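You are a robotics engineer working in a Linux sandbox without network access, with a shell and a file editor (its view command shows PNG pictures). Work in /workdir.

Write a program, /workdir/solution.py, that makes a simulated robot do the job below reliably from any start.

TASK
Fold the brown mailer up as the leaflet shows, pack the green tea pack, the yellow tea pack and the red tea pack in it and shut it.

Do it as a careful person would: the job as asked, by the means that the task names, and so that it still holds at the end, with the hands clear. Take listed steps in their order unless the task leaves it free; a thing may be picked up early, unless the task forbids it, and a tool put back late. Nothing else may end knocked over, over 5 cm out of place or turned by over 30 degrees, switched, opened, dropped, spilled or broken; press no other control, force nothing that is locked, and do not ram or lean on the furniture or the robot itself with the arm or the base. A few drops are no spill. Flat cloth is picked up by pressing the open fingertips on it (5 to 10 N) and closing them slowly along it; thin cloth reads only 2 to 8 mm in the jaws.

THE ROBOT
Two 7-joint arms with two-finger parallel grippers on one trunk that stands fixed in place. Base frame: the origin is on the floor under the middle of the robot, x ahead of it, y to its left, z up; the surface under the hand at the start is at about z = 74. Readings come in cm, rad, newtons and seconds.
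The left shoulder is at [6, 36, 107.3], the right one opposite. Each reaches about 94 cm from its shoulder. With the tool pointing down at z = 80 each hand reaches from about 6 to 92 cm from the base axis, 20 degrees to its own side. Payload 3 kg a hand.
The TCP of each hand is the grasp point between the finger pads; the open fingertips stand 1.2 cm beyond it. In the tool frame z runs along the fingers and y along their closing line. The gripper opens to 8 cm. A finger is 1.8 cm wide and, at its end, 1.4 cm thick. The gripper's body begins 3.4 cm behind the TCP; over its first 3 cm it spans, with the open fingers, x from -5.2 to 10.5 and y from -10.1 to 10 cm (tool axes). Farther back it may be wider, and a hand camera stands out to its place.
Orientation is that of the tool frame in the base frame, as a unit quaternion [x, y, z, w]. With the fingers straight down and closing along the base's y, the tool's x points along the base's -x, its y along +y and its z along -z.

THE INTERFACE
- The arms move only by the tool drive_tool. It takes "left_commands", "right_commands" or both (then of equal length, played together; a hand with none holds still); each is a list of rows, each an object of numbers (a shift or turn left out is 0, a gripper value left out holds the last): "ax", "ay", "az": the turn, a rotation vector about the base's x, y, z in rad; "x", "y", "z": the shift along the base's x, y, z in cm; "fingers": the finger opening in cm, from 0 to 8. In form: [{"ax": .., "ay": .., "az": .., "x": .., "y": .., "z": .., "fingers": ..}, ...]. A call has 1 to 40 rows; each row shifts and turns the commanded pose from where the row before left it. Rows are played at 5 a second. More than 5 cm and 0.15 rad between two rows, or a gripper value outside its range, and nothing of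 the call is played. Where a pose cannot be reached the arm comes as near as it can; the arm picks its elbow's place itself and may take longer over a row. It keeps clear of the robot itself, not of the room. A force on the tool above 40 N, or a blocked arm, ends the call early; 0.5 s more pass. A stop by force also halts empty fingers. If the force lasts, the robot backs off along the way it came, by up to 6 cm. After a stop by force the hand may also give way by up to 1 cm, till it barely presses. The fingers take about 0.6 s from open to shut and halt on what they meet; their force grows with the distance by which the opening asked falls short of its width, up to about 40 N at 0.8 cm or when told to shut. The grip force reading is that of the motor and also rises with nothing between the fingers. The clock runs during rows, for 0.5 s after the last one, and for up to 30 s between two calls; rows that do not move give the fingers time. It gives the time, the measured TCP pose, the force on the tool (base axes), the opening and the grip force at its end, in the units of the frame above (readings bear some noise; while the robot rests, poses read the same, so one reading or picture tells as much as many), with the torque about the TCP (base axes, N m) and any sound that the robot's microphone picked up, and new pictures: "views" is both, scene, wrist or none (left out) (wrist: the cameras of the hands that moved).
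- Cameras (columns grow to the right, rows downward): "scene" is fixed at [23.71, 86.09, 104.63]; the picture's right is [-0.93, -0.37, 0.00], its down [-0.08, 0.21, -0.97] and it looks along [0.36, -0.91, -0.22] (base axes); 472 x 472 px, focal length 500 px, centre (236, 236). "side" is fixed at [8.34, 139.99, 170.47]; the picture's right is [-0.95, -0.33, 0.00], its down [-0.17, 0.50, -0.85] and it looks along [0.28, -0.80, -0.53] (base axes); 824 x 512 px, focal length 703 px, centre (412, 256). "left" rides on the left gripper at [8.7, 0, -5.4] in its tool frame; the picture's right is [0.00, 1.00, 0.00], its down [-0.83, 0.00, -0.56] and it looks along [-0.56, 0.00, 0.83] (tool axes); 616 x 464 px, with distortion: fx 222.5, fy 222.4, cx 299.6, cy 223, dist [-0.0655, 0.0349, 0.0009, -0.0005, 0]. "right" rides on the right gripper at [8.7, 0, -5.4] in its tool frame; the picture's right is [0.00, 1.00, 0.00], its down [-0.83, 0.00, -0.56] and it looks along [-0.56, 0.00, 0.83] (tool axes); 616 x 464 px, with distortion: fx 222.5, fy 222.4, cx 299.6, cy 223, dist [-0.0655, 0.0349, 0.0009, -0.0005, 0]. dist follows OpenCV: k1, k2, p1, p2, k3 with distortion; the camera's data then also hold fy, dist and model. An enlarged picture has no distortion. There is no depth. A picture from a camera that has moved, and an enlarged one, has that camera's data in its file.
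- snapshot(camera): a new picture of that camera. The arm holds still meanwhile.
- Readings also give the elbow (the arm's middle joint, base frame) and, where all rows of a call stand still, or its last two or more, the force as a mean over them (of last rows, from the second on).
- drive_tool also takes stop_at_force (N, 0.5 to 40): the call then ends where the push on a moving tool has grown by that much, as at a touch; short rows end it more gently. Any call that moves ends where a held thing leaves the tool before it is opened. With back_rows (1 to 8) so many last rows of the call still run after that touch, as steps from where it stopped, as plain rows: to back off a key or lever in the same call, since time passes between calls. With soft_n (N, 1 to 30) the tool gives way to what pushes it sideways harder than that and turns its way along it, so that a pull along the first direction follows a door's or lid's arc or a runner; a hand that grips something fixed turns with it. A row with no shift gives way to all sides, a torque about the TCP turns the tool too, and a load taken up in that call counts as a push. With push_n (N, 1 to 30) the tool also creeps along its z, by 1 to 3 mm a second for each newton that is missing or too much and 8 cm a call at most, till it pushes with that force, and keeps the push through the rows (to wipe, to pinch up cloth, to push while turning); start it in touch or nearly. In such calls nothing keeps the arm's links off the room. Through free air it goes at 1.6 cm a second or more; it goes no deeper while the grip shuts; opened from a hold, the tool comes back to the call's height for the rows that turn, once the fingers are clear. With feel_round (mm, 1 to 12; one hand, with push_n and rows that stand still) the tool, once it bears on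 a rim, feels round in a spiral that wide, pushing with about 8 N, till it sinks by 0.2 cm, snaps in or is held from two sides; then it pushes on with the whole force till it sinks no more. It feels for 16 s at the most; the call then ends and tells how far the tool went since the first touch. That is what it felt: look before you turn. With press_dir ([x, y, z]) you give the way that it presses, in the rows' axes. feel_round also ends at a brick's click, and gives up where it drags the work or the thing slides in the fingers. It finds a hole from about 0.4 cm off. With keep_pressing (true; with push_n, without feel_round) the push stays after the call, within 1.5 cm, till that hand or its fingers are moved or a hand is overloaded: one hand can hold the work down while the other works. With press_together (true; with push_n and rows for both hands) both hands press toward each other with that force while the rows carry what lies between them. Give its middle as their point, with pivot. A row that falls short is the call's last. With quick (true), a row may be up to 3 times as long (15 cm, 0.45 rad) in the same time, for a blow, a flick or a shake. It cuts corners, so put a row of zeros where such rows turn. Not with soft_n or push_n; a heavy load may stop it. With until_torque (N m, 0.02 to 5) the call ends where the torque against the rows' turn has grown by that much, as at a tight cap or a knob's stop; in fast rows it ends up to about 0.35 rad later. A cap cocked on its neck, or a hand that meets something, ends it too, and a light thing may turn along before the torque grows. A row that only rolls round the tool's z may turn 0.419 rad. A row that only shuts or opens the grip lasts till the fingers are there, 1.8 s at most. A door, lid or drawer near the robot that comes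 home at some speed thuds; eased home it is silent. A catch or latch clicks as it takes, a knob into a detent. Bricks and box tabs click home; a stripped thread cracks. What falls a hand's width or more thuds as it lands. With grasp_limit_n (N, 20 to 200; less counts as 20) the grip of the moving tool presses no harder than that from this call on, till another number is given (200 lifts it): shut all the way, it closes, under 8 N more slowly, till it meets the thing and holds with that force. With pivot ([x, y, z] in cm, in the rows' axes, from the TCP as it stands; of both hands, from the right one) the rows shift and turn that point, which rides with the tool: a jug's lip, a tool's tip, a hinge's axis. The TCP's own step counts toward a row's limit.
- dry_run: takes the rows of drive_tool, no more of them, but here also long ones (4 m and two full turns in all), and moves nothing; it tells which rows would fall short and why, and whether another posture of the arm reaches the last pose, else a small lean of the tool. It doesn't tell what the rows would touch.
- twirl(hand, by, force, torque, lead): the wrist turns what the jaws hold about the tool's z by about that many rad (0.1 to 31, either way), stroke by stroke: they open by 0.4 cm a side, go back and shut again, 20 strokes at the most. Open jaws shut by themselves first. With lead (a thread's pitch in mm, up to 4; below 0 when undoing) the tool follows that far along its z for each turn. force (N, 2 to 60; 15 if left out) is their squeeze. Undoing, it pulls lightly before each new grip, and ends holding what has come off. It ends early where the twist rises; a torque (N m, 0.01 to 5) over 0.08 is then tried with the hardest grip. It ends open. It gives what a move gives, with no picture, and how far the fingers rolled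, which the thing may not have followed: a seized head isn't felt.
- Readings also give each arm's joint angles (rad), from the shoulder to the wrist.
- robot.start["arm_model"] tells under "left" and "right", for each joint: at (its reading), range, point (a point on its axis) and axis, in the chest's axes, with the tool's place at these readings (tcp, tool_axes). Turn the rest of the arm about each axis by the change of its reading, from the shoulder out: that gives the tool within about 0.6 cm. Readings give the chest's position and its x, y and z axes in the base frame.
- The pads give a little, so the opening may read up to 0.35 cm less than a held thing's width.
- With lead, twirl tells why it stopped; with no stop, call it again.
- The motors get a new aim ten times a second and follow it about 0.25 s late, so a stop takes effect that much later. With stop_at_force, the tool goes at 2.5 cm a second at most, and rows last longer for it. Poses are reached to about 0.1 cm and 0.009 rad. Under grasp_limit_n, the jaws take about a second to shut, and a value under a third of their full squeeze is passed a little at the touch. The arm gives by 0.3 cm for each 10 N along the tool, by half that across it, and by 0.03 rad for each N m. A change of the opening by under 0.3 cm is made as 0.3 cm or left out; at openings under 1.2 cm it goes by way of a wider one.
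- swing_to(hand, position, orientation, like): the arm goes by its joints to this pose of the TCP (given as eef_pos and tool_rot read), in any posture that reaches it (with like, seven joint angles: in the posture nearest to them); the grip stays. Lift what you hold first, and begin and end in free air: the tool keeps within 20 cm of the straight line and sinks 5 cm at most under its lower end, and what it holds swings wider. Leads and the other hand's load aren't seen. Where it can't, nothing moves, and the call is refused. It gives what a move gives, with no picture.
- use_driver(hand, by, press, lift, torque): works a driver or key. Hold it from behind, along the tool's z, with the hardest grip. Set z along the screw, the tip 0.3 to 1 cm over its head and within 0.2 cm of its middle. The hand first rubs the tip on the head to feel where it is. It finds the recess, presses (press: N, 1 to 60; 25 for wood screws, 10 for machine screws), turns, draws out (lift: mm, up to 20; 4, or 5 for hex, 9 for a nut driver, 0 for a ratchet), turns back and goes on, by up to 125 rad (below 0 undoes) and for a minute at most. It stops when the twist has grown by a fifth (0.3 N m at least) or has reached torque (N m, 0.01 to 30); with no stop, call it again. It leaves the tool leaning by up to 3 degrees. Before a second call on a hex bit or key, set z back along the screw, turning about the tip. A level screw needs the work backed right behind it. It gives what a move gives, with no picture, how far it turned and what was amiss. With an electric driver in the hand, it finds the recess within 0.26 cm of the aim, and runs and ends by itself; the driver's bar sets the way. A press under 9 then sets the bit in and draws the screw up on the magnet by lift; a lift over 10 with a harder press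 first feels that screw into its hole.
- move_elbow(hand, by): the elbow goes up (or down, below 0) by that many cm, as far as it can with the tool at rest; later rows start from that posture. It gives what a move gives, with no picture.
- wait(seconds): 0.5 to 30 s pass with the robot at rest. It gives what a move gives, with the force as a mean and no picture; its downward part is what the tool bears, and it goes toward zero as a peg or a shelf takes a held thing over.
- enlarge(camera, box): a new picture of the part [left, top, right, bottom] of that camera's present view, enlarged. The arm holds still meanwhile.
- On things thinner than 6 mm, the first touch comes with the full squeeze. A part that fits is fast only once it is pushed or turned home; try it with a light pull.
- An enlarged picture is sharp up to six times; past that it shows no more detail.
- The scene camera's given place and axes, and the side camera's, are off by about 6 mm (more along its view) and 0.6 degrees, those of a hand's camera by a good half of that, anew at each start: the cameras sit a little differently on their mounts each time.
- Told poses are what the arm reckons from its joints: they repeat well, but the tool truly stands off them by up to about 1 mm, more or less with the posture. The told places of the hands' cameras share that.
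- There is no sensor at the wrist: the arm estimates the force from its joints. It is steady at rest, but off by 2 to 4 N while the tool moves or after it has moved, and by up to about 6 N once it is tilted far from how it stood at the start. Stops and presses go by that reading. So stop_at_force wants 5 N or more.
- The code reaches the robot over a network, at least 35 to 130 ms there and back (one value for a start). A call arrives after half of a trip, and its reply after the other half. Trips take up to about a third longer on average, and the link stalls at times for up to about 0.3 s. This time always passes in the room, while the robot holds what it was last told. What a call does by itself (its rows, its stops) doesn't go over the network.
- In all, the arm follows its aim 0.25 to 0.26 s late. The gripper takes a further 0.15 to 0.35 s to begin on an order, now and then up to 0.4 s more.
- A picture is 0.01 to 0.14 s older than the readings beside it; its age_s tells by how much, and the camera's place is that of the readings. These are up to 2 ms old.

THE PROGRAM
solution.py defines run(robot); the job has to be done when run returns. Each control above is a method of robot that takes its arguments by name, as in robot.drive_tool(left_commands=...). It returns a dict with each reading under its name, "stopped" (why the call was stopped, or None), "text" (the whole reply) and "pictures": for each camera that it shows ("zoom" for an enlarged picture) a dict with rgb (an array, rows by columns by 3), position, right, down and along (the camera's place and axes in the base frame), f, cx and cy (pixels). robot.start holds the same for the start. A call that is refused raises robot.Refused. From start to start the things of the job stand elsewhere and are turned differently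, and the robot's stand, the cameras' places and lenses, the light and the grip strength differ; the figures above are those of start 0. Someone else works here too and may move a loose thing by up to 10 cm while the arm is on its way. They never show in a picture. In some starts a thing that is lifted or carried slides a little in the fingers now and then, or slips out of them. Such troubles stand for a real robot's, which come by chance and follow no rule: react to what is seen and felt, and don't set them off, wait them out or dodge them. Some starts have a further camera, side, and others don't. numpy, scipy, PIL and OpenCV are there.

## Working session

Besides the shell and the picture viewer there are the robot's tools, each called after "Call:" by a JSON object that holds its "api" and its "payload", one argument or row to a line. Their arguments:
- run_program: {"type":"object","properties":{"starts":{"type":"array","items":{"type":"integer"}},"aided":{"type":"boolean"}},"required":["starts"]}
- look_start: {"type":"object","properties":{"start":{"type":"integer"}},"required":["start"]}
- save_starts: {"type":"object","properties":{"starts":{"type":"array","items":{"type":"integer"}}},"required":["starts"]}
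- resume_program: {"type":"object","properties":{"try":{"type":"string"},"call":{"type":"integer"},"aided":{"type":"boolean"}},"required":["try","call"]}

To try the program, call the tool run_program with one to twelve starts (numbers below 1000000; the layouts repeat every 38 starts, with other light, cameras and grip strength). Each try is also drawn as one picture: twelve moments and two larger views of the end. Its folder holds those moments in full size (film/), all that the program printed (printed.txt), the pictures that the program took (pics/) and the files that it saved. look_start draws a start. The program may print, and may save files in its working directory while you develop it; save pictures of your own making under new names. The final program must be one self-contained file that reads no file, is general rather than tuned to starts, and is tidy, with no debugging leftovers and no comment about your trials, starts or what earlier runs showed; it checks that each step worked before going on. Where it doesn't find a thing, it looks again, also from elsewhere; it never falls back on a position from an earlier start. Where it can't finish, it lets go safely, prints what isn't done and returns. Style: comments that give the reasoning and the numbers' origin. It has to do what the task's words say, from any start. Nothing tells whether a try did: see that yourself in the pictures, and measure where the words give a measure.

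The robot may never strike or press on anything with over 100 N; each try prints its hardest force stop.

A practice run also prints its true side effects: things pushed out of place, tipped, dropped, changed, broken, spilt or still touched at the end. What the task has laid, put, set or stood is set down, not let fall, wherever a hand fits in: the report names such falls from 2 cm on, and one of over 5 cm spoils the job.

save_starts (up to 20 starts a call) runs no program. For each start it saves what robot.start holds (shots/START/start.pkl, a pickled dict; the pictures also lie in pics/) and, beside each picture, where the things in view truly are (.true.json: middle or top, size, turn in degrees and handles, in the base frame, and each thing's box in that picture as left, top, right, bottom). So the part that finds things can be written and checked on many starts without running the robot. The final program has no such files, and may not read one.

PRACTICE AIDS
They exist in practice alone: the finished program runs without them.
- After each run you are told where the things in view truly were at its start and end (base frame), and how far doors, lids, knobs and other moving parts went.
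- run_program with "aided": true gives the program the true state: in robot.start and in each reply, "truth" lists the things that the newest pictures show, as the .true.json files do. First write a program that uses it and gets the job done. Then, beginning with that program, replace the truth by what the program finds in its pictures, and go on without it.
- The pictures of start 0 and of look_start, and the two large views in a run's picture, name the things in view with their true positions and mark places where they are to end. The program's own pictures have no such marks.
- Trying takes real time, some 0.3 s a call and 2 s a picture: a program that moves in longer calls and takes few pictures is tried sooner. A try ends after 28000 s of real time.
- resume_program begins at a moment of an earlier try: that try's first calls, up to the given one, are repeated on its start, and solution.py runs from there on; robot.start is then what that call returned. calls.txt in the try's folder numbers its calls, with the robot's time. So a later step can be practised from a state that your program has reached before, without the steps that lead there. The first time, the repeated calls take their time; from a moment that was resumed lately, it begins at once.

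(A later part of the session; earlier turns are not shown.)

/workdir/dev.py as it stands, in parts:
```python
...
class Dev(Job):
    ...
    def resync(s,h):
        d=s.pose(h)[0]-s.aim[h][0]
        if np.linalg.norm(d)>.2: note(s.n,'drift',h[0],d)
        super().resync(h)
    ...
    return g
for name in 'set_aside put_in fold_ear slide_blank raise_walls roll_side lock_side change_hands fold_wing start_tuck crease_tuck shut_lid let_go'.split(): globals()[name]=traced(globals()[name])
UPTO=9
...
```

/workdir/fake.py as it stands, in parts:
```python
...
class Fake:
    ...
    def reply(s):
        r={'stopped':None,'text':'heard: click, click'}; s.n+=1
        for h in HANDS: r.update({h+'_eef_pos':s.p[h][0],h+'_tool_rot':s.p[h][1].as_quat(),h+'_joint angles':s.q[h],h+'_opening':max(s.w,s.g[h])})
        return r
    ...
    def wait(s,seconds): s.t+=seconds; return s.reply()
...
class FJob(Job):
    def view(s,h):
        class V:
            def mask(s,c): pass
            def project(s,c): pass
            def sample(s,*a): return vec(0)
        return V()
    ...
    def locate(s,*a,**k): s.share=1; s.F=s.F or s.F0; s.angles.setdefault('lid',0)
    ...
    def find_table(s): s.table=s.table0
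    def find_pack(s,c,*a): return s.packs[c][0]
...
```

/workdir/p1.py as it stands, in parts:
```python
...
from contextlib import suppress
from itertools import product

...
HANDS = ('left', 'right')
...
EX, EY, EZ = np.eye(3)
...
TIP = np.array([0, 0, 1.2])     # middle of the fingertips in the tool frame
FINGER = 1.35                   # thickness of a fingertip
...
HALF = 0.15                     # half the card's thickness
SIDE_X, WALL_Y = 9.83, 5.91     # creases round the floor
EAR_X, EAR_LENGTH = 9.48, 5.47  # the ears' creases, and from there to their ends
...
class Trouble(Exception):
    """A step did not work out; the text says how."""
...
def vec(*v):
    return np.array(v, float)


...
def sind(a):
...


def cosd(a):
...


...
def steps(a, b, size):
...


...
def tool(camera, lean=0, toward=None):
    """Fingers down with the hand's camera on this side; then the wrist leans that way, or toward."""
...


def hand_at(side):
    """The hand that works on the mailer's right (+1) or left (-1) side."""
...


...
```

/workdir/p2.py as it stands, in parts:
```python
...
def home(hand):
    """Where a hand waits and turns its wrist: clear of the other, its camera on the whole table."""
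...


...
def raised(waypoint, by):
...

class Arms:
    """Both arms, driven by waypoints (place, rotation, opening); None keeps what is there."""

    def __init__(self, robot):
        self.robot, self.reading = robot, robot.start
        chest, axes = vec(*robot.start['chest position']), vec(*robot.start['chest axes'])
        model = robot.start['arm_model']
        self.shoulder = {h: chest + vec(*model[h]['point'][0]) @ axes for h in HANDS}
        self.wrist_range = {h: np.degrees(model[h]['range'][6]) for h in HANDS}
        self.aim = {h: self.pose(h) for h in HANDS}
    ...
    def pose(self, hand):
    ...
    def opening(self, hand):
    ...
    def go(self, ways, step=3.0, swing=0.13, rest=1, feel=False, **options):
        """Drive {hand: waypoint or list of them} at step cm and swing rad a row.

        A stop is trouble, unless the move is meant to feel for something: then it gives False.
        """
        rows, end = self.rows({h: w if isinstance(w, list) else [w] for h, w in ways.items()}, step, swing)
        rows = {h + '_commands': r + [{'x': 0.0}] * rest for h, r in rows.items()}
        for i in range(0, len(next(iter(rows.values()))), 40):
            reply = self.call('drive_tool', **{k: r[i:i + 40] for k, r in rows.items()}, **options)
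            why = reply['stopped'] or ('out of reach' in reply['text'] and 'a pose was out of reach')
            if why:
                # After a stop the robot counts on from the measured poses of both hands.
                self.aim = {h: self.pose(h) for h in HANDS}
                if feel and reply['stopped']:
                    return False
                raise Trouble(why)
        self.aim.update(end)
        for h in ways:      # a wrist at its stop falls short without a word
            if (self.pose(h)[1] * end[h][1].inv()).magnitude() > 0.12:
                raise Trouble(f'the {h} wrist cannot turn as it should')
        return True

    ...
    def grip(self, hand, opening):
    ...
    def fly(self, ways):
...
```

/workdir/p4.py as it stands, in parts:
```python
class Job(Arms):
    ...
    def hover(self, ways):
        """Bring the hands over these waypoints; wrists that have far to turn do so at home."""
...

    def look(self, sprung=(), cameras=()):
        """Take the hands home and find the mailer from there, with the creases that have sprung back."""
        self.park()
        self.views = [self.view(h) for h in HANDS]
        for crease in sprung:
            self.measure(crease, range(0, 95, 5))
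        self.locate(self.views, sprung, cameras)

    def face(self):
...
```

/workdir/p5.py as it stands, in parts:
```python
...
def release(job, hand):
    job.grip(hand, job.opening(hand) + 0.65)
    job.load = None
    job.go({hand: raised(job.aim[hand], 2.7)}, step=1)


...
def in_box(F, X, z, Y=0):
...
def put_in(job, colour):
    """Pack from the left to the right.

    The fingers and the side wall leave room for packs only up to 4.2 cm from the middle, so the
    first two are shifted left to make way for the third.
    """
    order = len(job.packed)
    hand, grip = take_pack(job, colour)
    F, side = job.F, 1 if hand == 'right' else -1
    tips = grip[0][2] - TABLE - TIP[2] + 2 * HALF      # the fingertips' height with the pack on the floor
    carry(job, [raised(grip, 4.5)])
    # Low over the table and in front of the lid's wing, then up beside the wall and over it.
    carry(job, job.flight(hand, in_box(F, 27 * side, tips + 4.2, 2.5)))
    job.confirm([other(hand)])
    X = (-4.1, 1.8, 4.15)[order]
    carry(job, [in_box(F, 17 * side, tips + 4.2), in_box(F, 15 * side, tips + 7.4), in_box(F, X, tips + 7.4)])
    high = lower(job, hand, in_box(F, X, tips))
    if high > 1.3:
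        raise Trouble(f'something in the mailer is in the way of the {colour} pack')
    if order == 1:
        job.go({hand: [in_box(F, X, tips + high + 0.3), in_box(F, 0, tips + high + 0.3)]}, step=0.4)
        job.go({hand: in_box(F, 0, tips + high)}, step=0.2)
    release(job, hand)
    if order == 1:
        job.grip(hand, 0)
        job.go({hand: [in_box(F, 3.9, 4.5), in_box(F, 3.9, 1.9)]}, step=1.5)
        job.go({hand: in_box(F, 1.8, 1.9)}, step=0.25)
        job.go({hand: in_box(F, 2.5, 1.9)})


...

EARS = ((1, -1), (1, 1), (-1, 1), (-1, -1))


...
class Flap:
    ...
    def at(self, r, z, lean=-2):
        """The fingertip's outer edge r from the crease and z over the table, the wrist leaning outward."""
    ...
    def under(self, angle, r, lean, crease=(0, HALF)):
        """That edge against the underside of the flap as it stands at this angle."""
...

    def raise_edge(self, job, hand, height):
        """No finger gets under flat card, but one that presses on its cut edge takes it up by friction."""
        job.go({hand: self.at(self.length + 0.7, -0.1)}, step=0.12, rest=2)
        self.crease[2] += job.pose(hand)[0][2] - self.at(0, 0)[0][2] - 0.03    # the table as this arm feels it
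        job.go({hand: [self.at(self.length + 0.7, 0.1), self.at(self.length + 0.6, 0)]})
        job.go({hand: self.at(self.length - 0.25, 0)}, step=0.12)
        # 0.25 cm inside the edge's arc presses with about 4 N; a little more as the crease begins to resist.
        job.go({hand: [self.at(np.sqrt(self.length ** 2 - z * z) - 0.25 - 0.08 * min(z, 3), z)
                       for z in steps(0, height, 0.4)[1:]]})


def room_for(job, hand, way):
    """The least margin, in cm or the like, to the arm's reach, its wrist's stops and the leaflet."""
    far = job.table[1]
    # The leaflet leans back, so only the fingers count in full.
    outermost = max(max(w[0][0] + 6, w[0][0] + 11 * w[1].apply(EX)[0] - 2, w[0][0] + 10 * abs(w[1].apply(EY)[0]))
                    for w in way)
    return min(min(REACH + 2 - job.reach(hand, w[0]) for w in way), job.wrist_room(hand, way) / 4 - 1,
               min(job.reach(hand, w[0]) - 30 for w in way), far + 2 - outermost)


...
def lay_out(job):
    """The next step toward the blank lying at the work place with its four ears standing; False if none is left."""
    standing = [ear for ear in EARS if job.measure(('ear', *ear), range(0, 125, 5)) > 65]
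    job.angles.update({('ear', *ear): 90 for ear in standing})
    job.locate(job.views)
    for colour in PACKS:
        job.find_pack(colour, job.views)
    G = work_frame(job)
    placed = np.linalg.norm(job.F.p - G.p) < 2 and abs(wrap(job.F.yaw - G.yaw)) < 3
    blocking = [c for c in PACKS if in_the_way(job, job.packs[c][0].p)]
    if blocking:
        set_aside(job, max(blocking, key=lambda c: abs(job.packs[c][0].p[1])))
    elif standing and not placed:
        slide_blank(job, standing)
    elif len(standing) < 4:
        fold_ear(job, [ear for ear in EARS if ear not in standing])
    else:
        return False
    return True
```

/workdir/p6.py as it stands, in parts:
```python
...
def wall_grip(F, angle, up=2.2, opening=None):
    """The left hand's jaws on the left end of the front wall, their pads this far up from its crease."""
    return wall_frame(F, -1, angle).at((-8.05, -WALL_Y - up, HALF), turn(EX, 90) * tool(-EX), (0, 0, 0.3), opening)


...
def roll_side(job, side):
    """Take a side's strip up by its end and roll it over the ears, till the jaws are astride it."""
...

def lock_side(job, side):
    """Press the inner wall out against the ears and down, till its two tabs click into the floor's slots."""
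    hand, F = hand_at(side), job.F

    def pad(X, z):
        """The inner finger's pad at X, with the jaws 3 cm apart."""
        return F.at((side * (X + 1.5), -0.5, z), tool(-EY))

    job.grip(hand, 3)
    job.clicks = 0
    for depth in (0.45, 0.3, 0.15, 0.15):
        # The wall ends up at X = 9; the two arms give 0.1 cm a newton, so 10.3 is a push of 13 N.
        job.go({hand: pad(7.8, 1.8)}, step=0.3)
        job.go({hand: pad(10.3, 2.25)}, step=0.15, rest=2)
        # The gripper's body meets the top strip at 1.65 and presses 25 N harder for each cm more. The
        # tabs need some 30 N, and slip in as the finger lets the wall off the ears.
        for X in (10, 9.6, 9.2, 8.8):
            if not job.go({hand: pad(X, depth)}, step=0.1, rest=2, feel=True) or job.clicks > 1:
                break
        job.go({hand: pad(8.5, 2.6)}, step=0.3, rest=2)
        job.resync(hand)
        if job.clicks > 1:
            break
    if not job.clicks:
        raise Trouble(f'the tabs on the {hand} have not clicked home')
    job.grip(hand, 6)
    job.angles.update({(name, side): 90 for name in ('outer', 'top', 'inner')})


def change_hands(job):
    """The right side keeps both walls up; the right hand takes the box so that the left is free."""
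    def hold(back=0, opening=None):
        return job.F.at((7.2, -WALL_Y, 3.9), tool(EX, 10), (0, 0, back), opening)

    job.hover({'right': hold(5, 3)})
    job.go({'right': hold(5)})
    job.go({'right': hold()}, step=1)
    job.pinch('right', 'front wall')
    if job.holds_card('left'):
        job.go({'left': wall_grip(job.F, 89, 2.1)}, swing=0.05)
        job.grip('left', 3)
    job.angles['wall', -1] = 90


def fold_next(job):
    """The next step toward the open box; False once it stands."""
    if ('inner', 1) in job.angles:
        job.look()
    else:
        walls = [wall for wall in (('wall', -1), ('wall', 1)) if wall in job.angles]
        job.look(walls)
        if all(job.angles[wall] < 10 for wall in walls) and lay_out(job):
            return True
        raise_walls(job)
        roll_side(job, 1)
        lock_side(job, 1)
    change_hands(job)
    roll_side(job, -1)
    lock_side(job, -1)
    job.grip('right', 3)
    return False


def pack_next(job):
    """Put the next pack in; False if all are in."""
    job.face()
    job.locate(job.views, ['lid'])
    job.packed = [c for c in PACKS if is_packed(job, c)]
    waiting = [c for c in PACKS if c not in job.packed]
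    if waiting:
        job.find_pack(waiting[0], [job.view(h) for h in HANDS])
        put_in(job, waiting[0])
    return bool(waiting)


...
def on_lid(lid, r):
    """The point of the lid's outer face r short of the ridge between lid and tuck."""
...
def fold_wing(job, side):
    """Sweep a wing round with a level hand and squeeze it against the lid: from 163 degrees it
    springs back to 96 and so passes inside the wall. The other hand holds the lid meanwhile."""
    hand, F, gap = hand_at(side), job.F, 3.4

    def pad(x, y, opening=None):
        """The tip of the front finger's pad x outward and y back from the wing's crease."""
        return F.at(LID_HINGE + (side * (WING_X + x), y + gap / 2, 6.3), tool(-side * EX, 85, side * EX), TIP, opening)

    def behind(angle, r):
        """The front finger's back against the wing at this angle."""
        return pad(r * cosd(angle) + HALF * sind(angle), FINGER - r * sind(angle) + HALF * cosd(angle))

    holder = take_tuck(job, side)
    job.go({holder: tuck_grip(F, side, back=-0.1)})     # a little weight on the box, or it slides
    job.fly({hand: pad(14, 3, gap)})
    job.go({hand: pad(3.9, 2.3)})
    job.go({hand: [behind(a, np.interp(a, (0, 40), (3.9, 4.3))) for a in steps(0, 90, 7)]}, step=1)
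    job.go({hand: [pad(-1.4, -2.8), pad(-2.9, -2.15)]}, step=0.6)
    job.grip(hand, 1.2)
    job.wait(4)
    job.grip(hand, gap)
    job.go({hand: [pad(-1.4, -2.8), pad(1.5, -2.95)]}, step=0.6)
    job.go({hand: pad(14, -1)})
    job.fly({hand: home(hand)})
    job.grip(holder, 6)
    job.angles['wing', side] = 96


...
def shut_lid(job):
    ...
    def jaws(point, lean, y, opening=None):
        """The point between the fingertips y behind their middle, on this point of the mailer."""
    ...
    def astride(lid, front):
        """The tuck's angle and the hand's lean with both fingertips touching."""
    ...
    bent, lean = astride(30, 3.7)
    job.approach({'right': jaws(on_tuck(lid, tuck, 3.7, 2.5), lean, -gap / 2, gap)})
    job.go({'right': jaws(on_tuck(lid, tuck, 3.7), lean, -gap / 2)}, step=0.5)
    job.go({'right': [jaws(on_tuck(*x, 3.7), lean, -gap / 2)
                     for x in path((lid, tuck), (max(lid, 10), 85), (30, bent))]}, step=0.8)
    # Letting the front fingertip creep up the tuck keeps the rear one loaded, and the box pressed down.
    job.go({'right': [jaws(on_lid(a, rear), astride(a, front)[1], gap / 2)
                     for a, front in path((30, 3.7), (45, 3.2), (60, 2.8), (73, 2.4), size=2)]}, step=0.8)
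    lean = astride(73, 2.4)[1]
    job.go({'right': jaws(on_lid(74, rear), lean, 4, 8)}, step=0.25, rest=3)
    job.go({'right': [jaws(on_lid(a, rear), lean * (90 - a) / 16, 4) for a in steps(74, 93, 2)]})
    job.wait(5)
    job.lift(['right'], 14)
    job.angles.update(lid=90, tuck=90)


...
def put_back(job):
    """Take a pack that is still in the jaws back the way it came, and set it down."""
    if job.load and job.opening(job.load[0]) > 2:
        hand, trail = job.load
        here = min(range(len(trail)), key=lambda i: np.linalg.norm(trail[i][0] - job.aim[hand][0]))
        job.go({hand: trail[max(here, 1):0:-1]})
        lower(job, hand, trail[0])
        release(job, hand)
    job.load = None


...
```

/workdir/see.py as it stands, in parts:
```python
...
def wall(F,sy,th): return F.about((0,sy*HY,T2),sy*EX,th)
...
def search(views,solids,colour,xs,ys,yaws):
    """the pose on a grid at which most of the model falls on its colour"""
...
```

```bash
cd /workdir && mkdir -p old/c10 && cp p?.py old/c10/ && python - <<'P'
import re
def sub(f,a,b):
    s=open(f).read(); assert s.count(a)==1,(f,a,s.count(a)); open(f,'w').write(s.replace(a,b))
# --- go: carry on when card slips off open jaws
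sub('p2.py',"""        rows, end = self.rows({h: w if isinstance(w, list) else [w] for h, w in ways.items()}, step, swing)
""","""        ways = {h: w if isinstance(w, list) else [w] for h, w in ways.items()}
        rows, end = self.rows(ways, step, swing)
""")
sub('p2.py',"""                if feel and reply['stopped']:
""","""                if 'left the tool' in why and all(self.opening(h) > 2.5 for h in ways):
                    # Card that has touched both open jaws counts as held; losing it does no harm.
                    return self.go({h: w[nearest(w, self.aim[h][0]):] for h, w in ways.items()},
                                   step, swing, rest, feel, **options)
                if feel and reply['stopped']:
""")
sub('p2.py',"""class Arms:
""","""def nearest(way, p):
    return int(np.argmin([np.linalg.norm(waypoint[0] - p) for waypoint in way]))


class Arms:
""")
sub('p6.py',"""        here = min(range(len(trail)), key=lambda i: np.linalg.norm(trail[i][0] - job.aim[hand][0]))
        job.go({hand: trail[max(here, 1):0:-1]})
""","""        job.go({hand: trail[max(nearest(trail, job.aim[hand][0]), 1):0:-1]})
""")
# --- two strokes
s=open('p5.py').read(); a=s.index('    def raise_edge'); b=s.index('def room_for')
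s=s[:a]+'''    def raise_edge(self, job, hand, first, height):
        """No finger gets under flat card, but one that presses on its cut edge takes it up by friction.

        At first only the fingertip's corner bears on that 3 mm edge, and soon slips. So a short stroke
        to the height first leaves the edge standing 0.5 cm up, where the flat of the finger gets it.
        """
        job.go({hand: self.at(self.length + 0.7, -0.1)}, step=0.12, rest=2)
        self.crease[2] += job.pose(hand)[0][2] - self.at(0, 0)[0][2] - 0.03    # the table as this arm feels it
        # 0.25 cm inside the edge's arc presses with about 5 N, at which the blank begins to give way.
        for lead, squeeze, top in ((0, 0.25, first), (0.5, 0.45, height)):
            clear = self.length + 0.6
            job.go({hand: [raised((job.aim[hand][0], None), 0.1), self.at(clear, 0.1 + first * (lead > 0)), self.at(clear, 0)]})
            job.go({hand: [self.at(np.sqrt(self.length ** 2 - (z + lead) ** 2) - squeeze - 0.06 * min(z, 3), z)
                           for z in steps(0, top, 0.4)]}, step=0.2)


'''+s[b:]
open('p5.py','w').write(s)
P
grep -n "raise_edge" p?.py
```

```text
p5.py:168:    def raise_edge(self, job, hand, first, height):
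p5.py:221:    flap.raise_edge(job, hand, 2.5)
p6.py:61:        flap.raise_edge(job, hand, 4)
```

```bash
cd /workdir && python - <<'P'
def sub(f,a,b):
    s=open(f).read(); assert s.count(a)==1,(f,a,s.count(a)); open(f,'w').write(s.replace(a,b))
s=open('p5.py').read(); a=s.index('    def raise_edge'); b=s.index('def room_for')
s=s[:a]+'''    def raise_edge(self, job, hand, first, height):
        """No finger gets under flat card, but one that presses on its cut edge takes it up by friction.

        At first only the fingertip's corner bears on that 3 mm edge, and it soon slips. So a short stroke
        to the height first leaves the edge standing 0.6 cm up, where the flat of the finger meets it.
        """
        def stroke(low, high, lead, squeeze):
            way = [self.at(np.sqrt(self.length ** 2 - (z + lead) ** 2) - squeeze - 0.06 * min(z, 3), z)
                   for z in steps(low, high, 0.4)]
            job.go({hand: way[0]}, step=0.12)
            job.go({hand: way})

        clear = self.length + 0.7
        job.go({hand: self.at(clear, -0.1)}, step=0.12, rest=2)
        self.crease[2] += job.pose(hand)[0][2] - self.at(0, 0)[0][2] - 0.03    # the table as this arm feels it
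        job.go({hand: [self.at(clear, 0.1), self.at(clear - 0.1, 0)]})
        # 0.25 cm inside the edge's arc presses with some 5 N; from there on the blank gives way.
        stroke(0, first, 0, 0.25)
        job.go({hand: [self.at(clear, first), self.at(clear, 0.12)]}, step=0.4)
        stroke(0.12, height, 0.5, 0.45)


'''+s[b:]
open('p5.py','w').write(s)
sub('p5.py',"""    flap.raise_edge(job, hand, 2.5)
    job.go({hand: [flap.under(a, np.interp(a, (32, 90), (5, 4.3)), np.interp(a, (32, 90), (-2, 10)))
                   for a in steps(32, 158, 6)]})
""","""    flap.raise_edge(job, hand, 1.9, 3.2)
    job.go({hand: [flap.under(a, np.interp(a, (45, 90), (4.8, 4.3)), np.interp(a, (45, 70), (2, 10)))
                   for a in steps(45, 158, 6)]})
""")
sub('p5.py',"""EARS = ((1, -1), (1, 1), (-1, 1), (-1, -1))
""","""# The left front ear stays flat till later, so that the left hand can hold the very end of the front wall.
EARS = ((1, -1), (1, 1), (-1, 1))
""")
sub('p5.py',"with its four ears standing","with these ears standing")
sub('p5.py',"elif len(standing) < 4:","elif len(standing) < len(EARS):")
sub('p6.py',"(-8.05, -WALL_Y - up, HALF)","(-8.85, -WALL_Y - up, HALF)")
sub('p6.py',"flap.raise_edge(job, hand, 4)","flap.raise_edge(job, hand, 2.6, 3.6)")
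# --- lock
s=open('p6.py').read(); a=s.index('def lock_side'); b=s.index('def change_hands')
s=s[:a]+'''def lock_side(job, side):
    """Set the inner wall against the ears and press it down, till its two tabs click into the floor's slots."""
    hand, F = hand_at(side), job.F

    def pad(X, z):
        """The inner finger's pad at X, with the jaws 3 cm apart. Pressing bends the arm backward."""
        return F.at((side * (X + 1.5), -0.5 - 0.17 * max(0, 1.65 - z), z), tool(-EY))

    job.grip(hand, 3)
    job.clicks = 0
    for ease, depth in ((0.45, 0.15), (0.25, 0.05), (0.65, 0.05), (0.45, -0.1), (0.1, -0.1)):
        # The wall ends up at X = 9; the two arms give 0.1 cm a newton, so 10 is a push of 10 N.
        job.go({hand: pad(8.2, 2)}, step=0.3)
        job.go({hand: pad(10, 2.3)}, step=0.15, rest=2)
        # The gripper's body meets the top strip at 1.65 and presses 26 N harder for each cm more. Once
        # friction holds the tabs over their slots the finger lets off, for they need a straight 32 N.
        job.go({hand: [pad(9.8, 1.7), pad(9.8, 1)]}, step=0.1)
        job.go({hand: [pad(9.7 - ease, 0.85), pad(9.7 - ease, depth)]}, step=0.1, rest=4, feel=True)
        job.go({hand: [pad(9.3, 1.7), pad(8.5, 2.6)]}, step=0.3, rest=2)
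        job.resync(hand)
        if job.clicks > 1:
            break
    if not job.clicks:
        raise Trouble(f'the tabs on the {hand} have not clicked home')
    job.grip(hand, 6)
    job.angles.update({(name, side): 90 for name in ('outer', 'top', 'inner')})


'''+s[b:]
a=s.index('def fold_next')
s=s[:a]+'''def turn_ear_in(job):
    """Sweep the left front ear round with one finger of the open jaws, again to spring back from 156 degrees."""
    def behind(angle, off=0):
        along, outward = vec(-cosd(angle), sind(angle), 0), vec(-sind(angle), -cosd(angle), 0)
        off += HALF + abs(outward) @ (FINGER / 2, 0.9, 0)       # the fingertip is 1.8 cm wide
        finger = vec(-EAR_X, -WALL_Y, 2.5) + 3.8 * along + off * outward
        return job.F.at(finger - (3 + FINGER / 2) * EX, tool(-EY), TIP, 6)

    job.hover({'left': behind(0, 1.5)})
    job.go({'left': [raised(behind(0, 1.5), 6), behind(0, 1.5)]}, step=2)
    job.go({'left': [behind(a) for a in steps(0, 156, 8)]})
    job.wait(4)
    job.go({'left': [behind(a) for a in steps(156, 70, 10)]})
    job.angles['ear', -1, -1] = 90


'''+s[a:]
open('p6.py','w').write(s)
sub('p6.py',"""    change_hands(job)
    roll_side(job, -1)
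""","""    change_hands(job)
    if ('ear', -1, -1) not in job.angles:
        turn_ear_in(job)
    roll_side(job, -1)
""")
# --- wings a little less, packs less far left
sub('p6.py',"""from 163 degrees it
    springs back to 96 and so passes inside the wall. The other hand holds the lid meanwhile.""","""from 158 degrees it
    springs back to 92 and so passes between the wall and the packs. The other hand holds the lid meanwhile.""")
sub('p6.py',"job.grip(hand, 1.2)","job.grip(hand, 1.6)")
sub('p6.py',"job.angles['wing', side] = 96","job.angles['wing', side] = 92")
sub('p5.py',"job.opening(hand) + 0.65","job.opening(hand) + 0.5")
sub('p5.py',"(-4.1, 1.8, 4.15)","(-4.1, 1.8, 4.25)")
sub('p5.py',"job.go({hand: in_box(F, 1.8, 1.9)}, step=0.25)","job.go({hand: in_box(F, 1.95, 1.9)}, step=0.25)")
sub('dev.py',"change_hands fold_wing","change_hands turn_ear_in fold_wing")
P
cat fake.py
```

```text
"""kinematic stand-in for the whole job: joint margins and clearances per step. fake.py N [N...] [-v]"""
import numpy as np,pickle,sys,json,glob,os,traceback
def where(): return ' '.join('%s:%d'%(f.name,f.lineno) for f in traceback.extract_stack() if f.filename=='<string>' and f.name not in('call','go'))
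G={}; exec(''.join(open('p%d.py'%i).read() for i in range(1,7)),G); globals().update(G)
O={}; exec(open('old/core.py').read(),O); Arm=O['Arm']; A=vec
from links import gap
from cs import truth
exec(open('old/fake.py').read().split('from links import gap')[1].split('class Fake')[0])
FAR=dict(zip(range(38),[91,78,92,77,84,90,81,79,78,90,91,87,94,95,83,85,89,86,86,84,88,81,89,81,90,102,99,82,87,80,80,89,94,88,95,88,89,82]))
BODY=pts(hand_boxes(0)[:5]); PT={}
class Fake:
    Refused=KeyError
    def __init__(s,n):
        s.start=pickle.load(open('/workdir/shots/%d/start.pkl'%n,'rb')); s.arm={h:Arm(s.start,h) for h in HANDS}
        s.p={h:(A(*s.start[h+'_eef_pos']),Rot.from_quat(s.start[h+'_tool_rot'])) for h in HANDS}; s.g={h:8 for h in HANDS}; s.q={h:s.arm[h].q0 for h in HANDS}; s.tag='start'; s.log={}; s.t=0; s.n=0; s.w=.26; s.last=None
    def reply(s):
        r={'stopped':None,'text':'heard: click, click'}; s.n+=1
        for h in HANDS: r.update({h+'_eef_pos':s.p[h][0],h+'_tool_rot':s.p[h][1].as_quat(),h+'_joint angles':s.q[h],h+'_opening':max(s.w,s.g[h])})
        return r
    def swing_to(s,hand,position,orientation,like):
        s.p[hand]=(A(*position),Rot.from_quat(orientation)); s.q[hand]=s.arm[hand].ik(*s.p[hand],like,6,0)[0]; s.t+=2; return s.reply()
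    def dry_run(s,**k):
        R={h:k[h+'_commands'] for h in HANDS}; q=dict(s.q); p=dict(s.p)
        for i in range(len(R['left'])):
            for t in range(6):
                for h in R:
                    d=A(*[R[h][i].get(a,0) for a in('x','y','z','ax','ay','az')])/6; p[h]=(p[h][0]+d[:3],Rot.from_rotvec(d[3:])*p[h][1]); q[h],e=s.arm[h].ik(*p[h],q[h],4,0)
                    if e<0: return {'text':'fall short'}
            if gap(s.arm,q)[0]<1.5: return {'text':'fall short'}
        return {'text':''}
    def wait(s,seconds): s.t+=seconds; return s.reply()
    def drive_tool(s,**k):
        R={h:k[h+'_commands'] for h in HANDS if h+'_commands' in k}; m=s.log.setdefault(s.tag,{'left':(9,0),'right':(9,0),'hh':99,'ww':(99,),'z':99,'v':(0,''),'el':0})
        for i in range(len(next(iter(R.values())))):
            s.t+=.2; moved=0
            for h in R:
                r=R[h][i]; d=A(*[r.get(a,0) for a in('x','y','z','ax','ay','az')]); s.g[h]=r.get('fingers',s.g[h])
                assert np.linalg.norm(d[:3])<5 and np.linalg.norm(d[3:])<.15
                if not d.any(): continue
                s.p[h]=(s.p[h][0]+d[:3],Rot.from_rotvec(d[3:])*s.p[h][1]); moved=1
                s.q[h],e=s.arm[h].ik(*s.p[h],q0:=s.q[h],4,0); m["v"]=max(m["v"],(abs(s.q[h]-q0).max()/max(np.linalg.norm(d[:3])/30,np.linalg.norm(d[3:]),.03),h[0]+str(1+abs(s.q[h]-q0).argmax()))); m["el"]=max(m["el"],abs(s.arm[h].fk(s.q[h])[2][3][1])); L=s.arm[h].lim
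                if hasattr(s,'V'): s.V[h]=max(s.V[h],abs(s.q[h]-q0).max()/max(np.linalg.norm(d[:3])/30,np.linalg.norm(d[3:]),.03)); s.E[h]=max(s.E[h],abs(s.arm[h].fk(s.q[h])[2][3][1]))
                m[h]=min(m[h],(e,1+int(np.minimum(s.q[h]-L[:,0],L[:,1]-s.q[h]).argmin())))
                if e<float(os.environ.get('M',-99)) and s.last!=(s.n,h): s.last=(s.n,h); print('  ',s.tag,s.n,h,round(e,2),s.p[h][0].round(1),s.p[h][1].apply(EX).round(2),s.p[h][1].apply(EZ).round(2),s.q[h].round(2),where())
                m['z']=min(m['z'],(s.p[h][1].apply(BODY)+s.p[h][0])[:,2].min()-TABLE)
            (a,Ra),(b,Rb)=s.p['left'],s.p['right']
            if moved:
                w=gap(s.arm,s.q); m['ww']=min(m['ww'],w)
                if w[0]<float(os.environ.get('W',-99)) and s.last!=s.n: s.last=s.n; print('  ',s.tag,s.n,'links',np.round(w,1),a.round(1),b.round(1),where())
            if moved and np.linalg.norm(a-b)<32:
                Ba,Bb=hand_boxes(s.g['left']),hand_boxes(s.g['right'])
                m['hh']=min(m['hh'],sdf(Bb,Rb.inv().apply(Ra.apply(BODY)+a-b)).min(),sdf(Ba,Ra.inv().apply(Rb.apply(BODY)+b-a)).min())
        s.t+=.5
        return s.reply()
class FJob(Job):
    def view(s,h):
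        class V:
            def mask(s,c): pass
            def project(s,c): pass
            def sample(s,*a): return vec(0)
        return V()
    def confirm(s,hands): pass
    def locate(s,*a,**k): s.share=1; s.F=s.F or s.F0; s.angles.setdefault('lid',0)
    def measure(s,c,ch): return s.angles.setdefault(c,0)
    def find_table(s): s.table=s.table0
    def find_pack(s,c,*a): return s.packs[c][0]
def wrapf(name):
    f=G[name]
    def g(job,*a):
        r=job.robot; r.tag='%d %s%s'%(len(r.log),name,''.join(str(x)[:1] for x in a if isinstance(x,(str,int)))); r.w=3.85 if name in('set_aside','put_in') else .26
        f(job,*a)
        if name=='set_aside':
            F,z=job.packs[a[0]]; p=job.aim[min(HANDS,key=lambda h:job.aim[h][0][2])][0]; job.packs[a[0]]=(Frame.flat(*p[:2],F.yaw),z)
        if name=='put_in': job.done.append(a[0])
    G[name]=g
for name in 'set_aside put_in fold_ear slide_blank raise_walls roll_side lock_side fold_wing start_tuck crease_tuck shut_lid'.split(): wrapf(name)
G['is_packed']=lambda job,c:c in job.done
def trial(n,upto=9,verbose=False,setup=None):
    r=Fake(n); j=FJob(r); T=truth(n); m=T['brown mailer']; j.F0=Frame.flat(*m['centre'][:2],m['yaw']); j.table0=(min(51,FAR[n]-48),FAR[n],-50 if m['centre'][1]>6 else -58,54 if m['centre'][1]<-4 else 62); j.done=[]
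    j.packs={c:(Frame.flat(*T[c+' tea pack']['centre'][:2],T[c+' tea pack']['yaw']),dict(zip('xyz',PACK_SIZE))) for c in PACKS}
    if setup: setup(j)
    out=''
    try:
        for _,step in G['STAGES'][:upto]:
            for i in range(30):
                if not step(j): break
    except Trouble as e: out='TROUBLE %s'%e
    if verbose:
        for k,m in r.log.items(): print('%-18s'%k,'L %.2f j%d R %.2f j%d'%(*m['left'],*m['right']),'hh %.1f links %.1f'%(m['hh'],m['ww'][0]),m['ww'][1:],'z %.1f'%m['z'],'v %.1f %s'%m['v'],'el %.0f'%m['el'])
    w=lambda k:min(r.log.items(),key=lambda o:o[1][k]); t,m=max(r.log.items(),key=lambda o:o[1]['v']); out='v%.1f %s@%s '%(*m['v'],t.replace(' ','')[:9])+out
    return '%d '%n+''.join(k.split()[-1][1].replace('e','p') for k in r.log)+' '+' '.join('%s %s@%s'%(k[0],np.round(np.ravel(w(k)[1][k])[0],2 if k in HANDS else 1),w(k)[0].replace(' ','')[:9]) for k in('left','right','hh','ww'))+' '+out
if __name__=='__main__':
    for n in sys.argv[1:]:
        if n[0]!='-': print(trial(int(n),2 if '-l' in sys.argv else 9,'-v' in sys.argv),flush=True)
```

```bash
cd /workdir && python - <<'P'
def sub(f,a,b):
    s=open(f).read(); assert s.count(a)==1,(f,a,s.count(a)); open(f,'w').write(s.replace(a,b))
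sub('p4.py','''    def look(self, sprung=(), cameras=()):
''','''    def search(self, find, views):
        """Call find with these pictures from home, and as long as it fails, with new ones from further out."""
        for forward, outward in ((14, 0), (0, 16), (14, 16)):
            with suppress(Trouble):
                return find(views)
            self.fly({h: (p + (forward, outward * np.sign(p[1]), 0), R) for h in HANDS for p, R, _ in [home(h)]})
            views = [self.view(h) for h in HANDS]
            self.fly({h: home(h) for h in HANDS})
        return find(views)

    def look(self, sprung=(), cameras=()):
''')
sub('p4.py',"        self.locate(self.views, sprung, cameras)\n","        self.search(lambda views: self.locate(views, sprung, cameras), self.views)\n")
sub('p5.py',"        job.find_pack(colour, job.views)\n","        job.search(partial(job.find_pack, colour), job.views)\n")
sub('p6.py',"job.find_pack(waiting[0], [job.view(h) for h in HANDS])","job.search(partial(job.find_pack, waiting[0]), [job.view(h) for h in HANDS])")
sub('p1.py',"from itertools import","from functools import partial\nfrom itertools import")
# --- closing: never refold wings under a lid that is down; press again
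sub('p6.py','''    lean = astride(73, 2.4)[1]
    job.go({'right': jaws(on_lid(74, rear), lean, 4, 8)}, step=0.25, rest=3)
''','''    lean = astride(73, 2.4)[1]
    job.go({'right': jaws(on_lid(74, rear), lean, 4, 8)}, step=0.25, rest=3)
''')
s=open('fake.py').read()
s=s.replace("roll_side lock_side fold_wing","roll_side lock_side turn_ear_in fold_wing").replace("    def find_table(s)","    def search(s,f,v): return f(v)\n    def find_table(s)")
open('fake.py','w').write(s)
P
python fake.py 19 -v; (python fake.py $(seq 0 18) -l > /tmp/a.txt & python fake.py $(seq 19 37) -l > /tmp/b.txt; wait); cat /tmp/a.txt /tmp/b.txt | cut -c1-140
```

```text
start              L 0.65 j4 R 0.74 j4 hh 14.5 links 17.5 (5, 6) z 27.4 v 1.3 r4 el 36
1 set_asideg       L 0.56 j4 R 9.00 j0 hh 99.0 links 40.6 (5, 8) z 5.8 v 0.8 l7 el 40
2 set_asider       L 9.00 j0 R 0.46 j4 hh 99.0 links 39.7 (5, 6) z 5.8 v 1.3 r7 el 38
3 fold_ear         L 0.60 j4 R 0.43 j4 hh 4.2 links 4.7 (5, 8) z 4.2 v 1.3 r6 el 37
4 slide_blank      L 0.54 j4 R 0.73 j4 hh 99.0 links 27.3 (5, 8) z 7.9 v 1.2 l4 el 38
5 fold_ear         L 0.58 j4 R 0.29 j4 hh 2.1 links 5.5 (5, 8) z 4.2 v 4.2 r5 el 36
6 fold_ear         L 0.70 j4 R 0.51 j4 hh 2.1 links 7.0 (5, 6) z 4.2 v 1.1 r7 el 35
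7 raise_walls      L 0.31 j4 R 0.32 j4 hh 3.0 links 3.8 (7, 8) z 1.2 v 1.6 l5 el 66
8 roll_side1       L 9.00 j0 R 0.38 j4 hh 2.8 links 3.5 (6, 8) z 4.3 v 1.9 r7 el 16
9 lock_side1       L 0.49 j2 R 0.47 j4 hh 3.1 links 4.4 (6, 8) z 4.8 v 1.2 l5 el 51
10 turn_ear_in     L 0.46 j4 R 9.00 j0 hh 2.9 links 6.2 (8, 7) z 7.1 v 1.0 l4 el 61
11 roll_side-      L 0.66 j4 R 9.00 j0 hh 2.0 links 5.1 (8, 7) z 4.3 v 1.8 l7 el 40
12 lock_side-      L 0.27 j4 R 0.27 j4 hh 2.3 links 6.4 (5, 6) z 4.8 v 1.1 l7 el 41
13 put_ing         L 0.27 j4 R 0.27 j4 hh 99.0 links 19.9 (5, 8) z 6.1 v 1.1 l7 el 40
14 put_iny         L 0.27 j4 R 0.27 j4 hh 99.0 links 16.3 (5, 6) z 6.1 v 1.2 r7 el 41
15 put_inr         L 0.27 j4 R 0.26 j4 hh 99.0 links 17.8 (5, 6) z 6.1 v 1.1 r7 el 43
16 fold_wing1      L 0.27 j4 R 0.26 j4 hh 2.5 links 7.3 (7, 9) z 7.5 v 1.0 l7 el 42
17 fold_wing-      L 0.27 j4 R 0.26 j4 hh 2.5 links 7.3 (9, 7) z 7.5 v 1.1 l4 el 42
18 start_tuck      L 0.27 j4 R 0.27 j4 hh 10.1 links 7.7 (5, 6) z 14.0 v 1.7 r5 el 41
19 crease_tuck     L 0.27 j4 R 0.27 j4 hh 15.4 links 16.7 (6, 8) z 13.7 v 1.8 l6 el 41
20 shut_lid        L 0.27 j4 R 0.27 j4 hh 99.0 links 15.8 (8, 6) z 10.3 v 1.1 r7 el 41
19 tppolooaoouoouuuootrh l 0.27@16fold_wi r 0.26@15put_inr h 2.0@11roll_si w 3.5@8roll_sid v4.2 r5@5fold_ear 
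0 tpppolooaoouoo l 0.17@4fold_ear r 0.32@8raise_wa h 2.0@12roll_si w 3.5@9roll_sid v1.9 r7@9roll_sid 
1 tpppolooaoouoo l 0.27@8raise_wa r 0.12@1set_asid h 2.0@12roll_si w 3.5@9roll_sid v4.9 r1@4fold_ear 
2 tolooaoouoo l 0.31@5raise_wa r 0.32@5raise_wa h 2.0@9roll_sid w 3.5@6roll_sid v1.9 r7@6roll_sid 
3 tpppolooaoouoo l 0.25@8raise_wa r 0.22@2set_asid h 2.0@12roll_si w 3.5@9roll_sid v5.6 r1@4fold_ear 
4 tppolooaoouoo l 0.31@7raise_wa r 0.29@5fold_ear h 2.0@11roll_si w 3.5@8roll_sid v4.3 r5@5fold_ear 
5 tppolooaoouoo l 0.31@7raise_wa r 0.32@7raise_wa h 2.0@11roll_si w 3.5@8roll_sid v1.9 r7@8roll_sid 
6 tpppoooaoouoo l 0.28@7raise_wa r 0.26@4fold_ear h 2.0@11roll_si w 3.5@8roll_sid v5.3 r3@4fold_ear 
7 tppolooaoouoo l 0.28@7raise_wa r 0.23@5fold_ear h 2.0@11roll_si w 3.4@3fold_ear v5.9 r1@5fold_ear 
8 tpppolooaoouoo l 0.27@8raise_wa r 0.26@4fold_ear h 2.0@12roll_si w 3.5@9roll_sid v4.4 r1@4fold_ear 
9 tpppolooaoouoo l 0.31@8raise_wa r 0.18@4fold_ear h 2.0@12roll_si w 3.5@9roll_sid v1.9 r7@9roll_sid 
10 tppolooaoouoo l 0.31@7raise_wa r 0.29@5fold_ear h 2.0@11roll_si w 3.5@8roll_sid v5.5 r5@5fold_ear 
11 tppolooaoouoo l 0.31@7raise_wa r 0.33@7raise_wa h 2.0@11roll_si w 3.5@8roll_sid v2.4 r4@2set_asid 
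12 tpppolooaoouoo l 0.33@8raise_wa r 0.34@8raise_wa h 2.0@12roll_si w 3.5@9roll_sid v1.9 r7@9roll_sid 
13 tppolooaoouoo l 0.34@7raise_wa r 0.35@7raise_wa h 2.0@11roll_si w 3.5@8roll_sid v1.8 r7@8roll_sid 
14 tpolooaoouoo l 0.31@6raise_wa r 0.32@6raise_wa h 2.0@10roll_si w 3.5@7roll_sid v1.9 r7@7roll_sid 
15 tpolooaoouoo l 0.31@6raise_wa r 0.32@6raise_wa h 2.0@10roll_si w 3.5@7roll_sid v2.3 r1@2fold_ear 
16 tppolooaoouoo l 0.31@7raise_wa r -0.6@5fold_ear h 2.0@11roll_si w 3.5@8roll_sid v5.6 r3@5fold_ear 
17 tppolooaoouoo l 0.31@7raise_wa r 0.32@7raise_wa h 2.0@11roll_si w 3.5@8roll_sid v1.9 r7@8roll_sid 
18 tpolooaoouoo l 0.31@6raise_wa r 0.32@6raise_wa h 2.0@10roll_si w 3.5@7roll_sid v1.9 r7@7roll_sid 
19 tppolooaoouoo l 0.31@7raise_wa r 0.29@5fold_ear h 2.0@11roll_si w 3.5@8roll_sid v4.2 r5@5fold_ear 
20 tpolooaoouoo l 0.31@6raise_wa r 0.32@6raise_wa h 2.0@10roll_si w 3.5@7roll_sid v1.9 r7@7roll_sid 
21 tppolooaoouoo l 0.31@7raise_wa r 0.32@7raise_wa h 2.0@11roll_si w 3.5@8roll_sid v1.9 r7@8roll_sid 
22 tppolooaoouoo l 0.31@7raise_wa r 0.29@3fold_ear h 2.0@11roll_si w 3.5@8roll_sid v4.0 r3@3fold_ear 
23 tpppolooaoouoo l 0.31@8raise_wa r 0.27@6fold_ear h 2.0@12roll_si w 3.5@9roll_sid v6.5 r3@6fold_ear 
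24 tppolooaoouoo l 0.31@7raise_wa r 0.32@7raise_wa h 2.0@11roll_si w 3.5@8roll_sid v1.9 r7@8roll_sid 
25 tpollooaoouoo l 0.37@7raise_wa r 0.39@7raise_wa h 2.0@11roll_si w 3.5@8roll_sid v2.2 l4@3slide_bl 
26 tpppolooaoouoo l 0.38@8raise_wa r 0.39@8raise_wa h 2.0@12roll_si w 3.5@9roll_sid v1.7 r7@9roll_sid 
27 tppolooaoouoo l 0.31@7raise_wa r 0.27@5fold_ear h 2.0@11roll_si w 3.5@8roll_sid v6.5 r3@5fold_ear 
28 tppolooaoouoo l 0.17@3fold_ear r 0.29@5fold_ear h 2.0@11roll_si w 3.5@8roll_sid v5.6 r5@5fold_ear 
29 tpppolooaoouoo l 0.29@8raise_wa r 0.29@3set_asid h 2.0@12roll_si w 3.5@9roll_sid v2.0 r7@9roll_sid 
30 tpppolooaoouoo l 0.26@5slide_bl r 0.31@8raise_wa h 2.0@12roll_si w 2.9@4fold_ear v3.2 r5@4fold_ear 
31 tppolooaoouoo l 0.31@7raise_wa r 0.29@5fold_ear h 2.0@11roll_si w 3.5@8roll_sid v5.6 r5@5fold_ear 
32 tppolooaoouoo l 0.33@7raise_wa r 0.34@7raise_wa h 2.0@11roll_si w 3.5@8roll_sid v2.2 r5@3fold_ear 
33 tpppolooaoouoo l 0.31@8raise_wa r 0.27@6fold_ear h 2.0@12roll_si w 3.3@4fold_ear v6.5 r3@6fold_ear 
34 tpolooaoouoo l 0.34@6raise_wa r 0.33@4fold_ear h 2.0@10roll_si w 2.9@2fold_ear v3.1 r5@4fold_ear 
35 tppolooaoouoo l 0.09@3fold_ear r 0.27@5fold_ear h 2.0@11roll_si w 3.5@8roll_sid v6.5 r3@5fold_ear 
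36 tpppolooaoouoo l 0.22@4fold_ear r 0.32@8raise_wa h 2.0@12roll_si w 3.5@9roll_sid v1.9 r7@9roll_sid 
37 tpppolooaoouoo l 0.31@8raise_wa r 0.21@2set_asid h 2.0@12roll_si w 3.5@9roll_sid v5.9 r1@4fold_ear 
```

```bash
cd /workdir && ./mk dev
```

```text
(no output)
```

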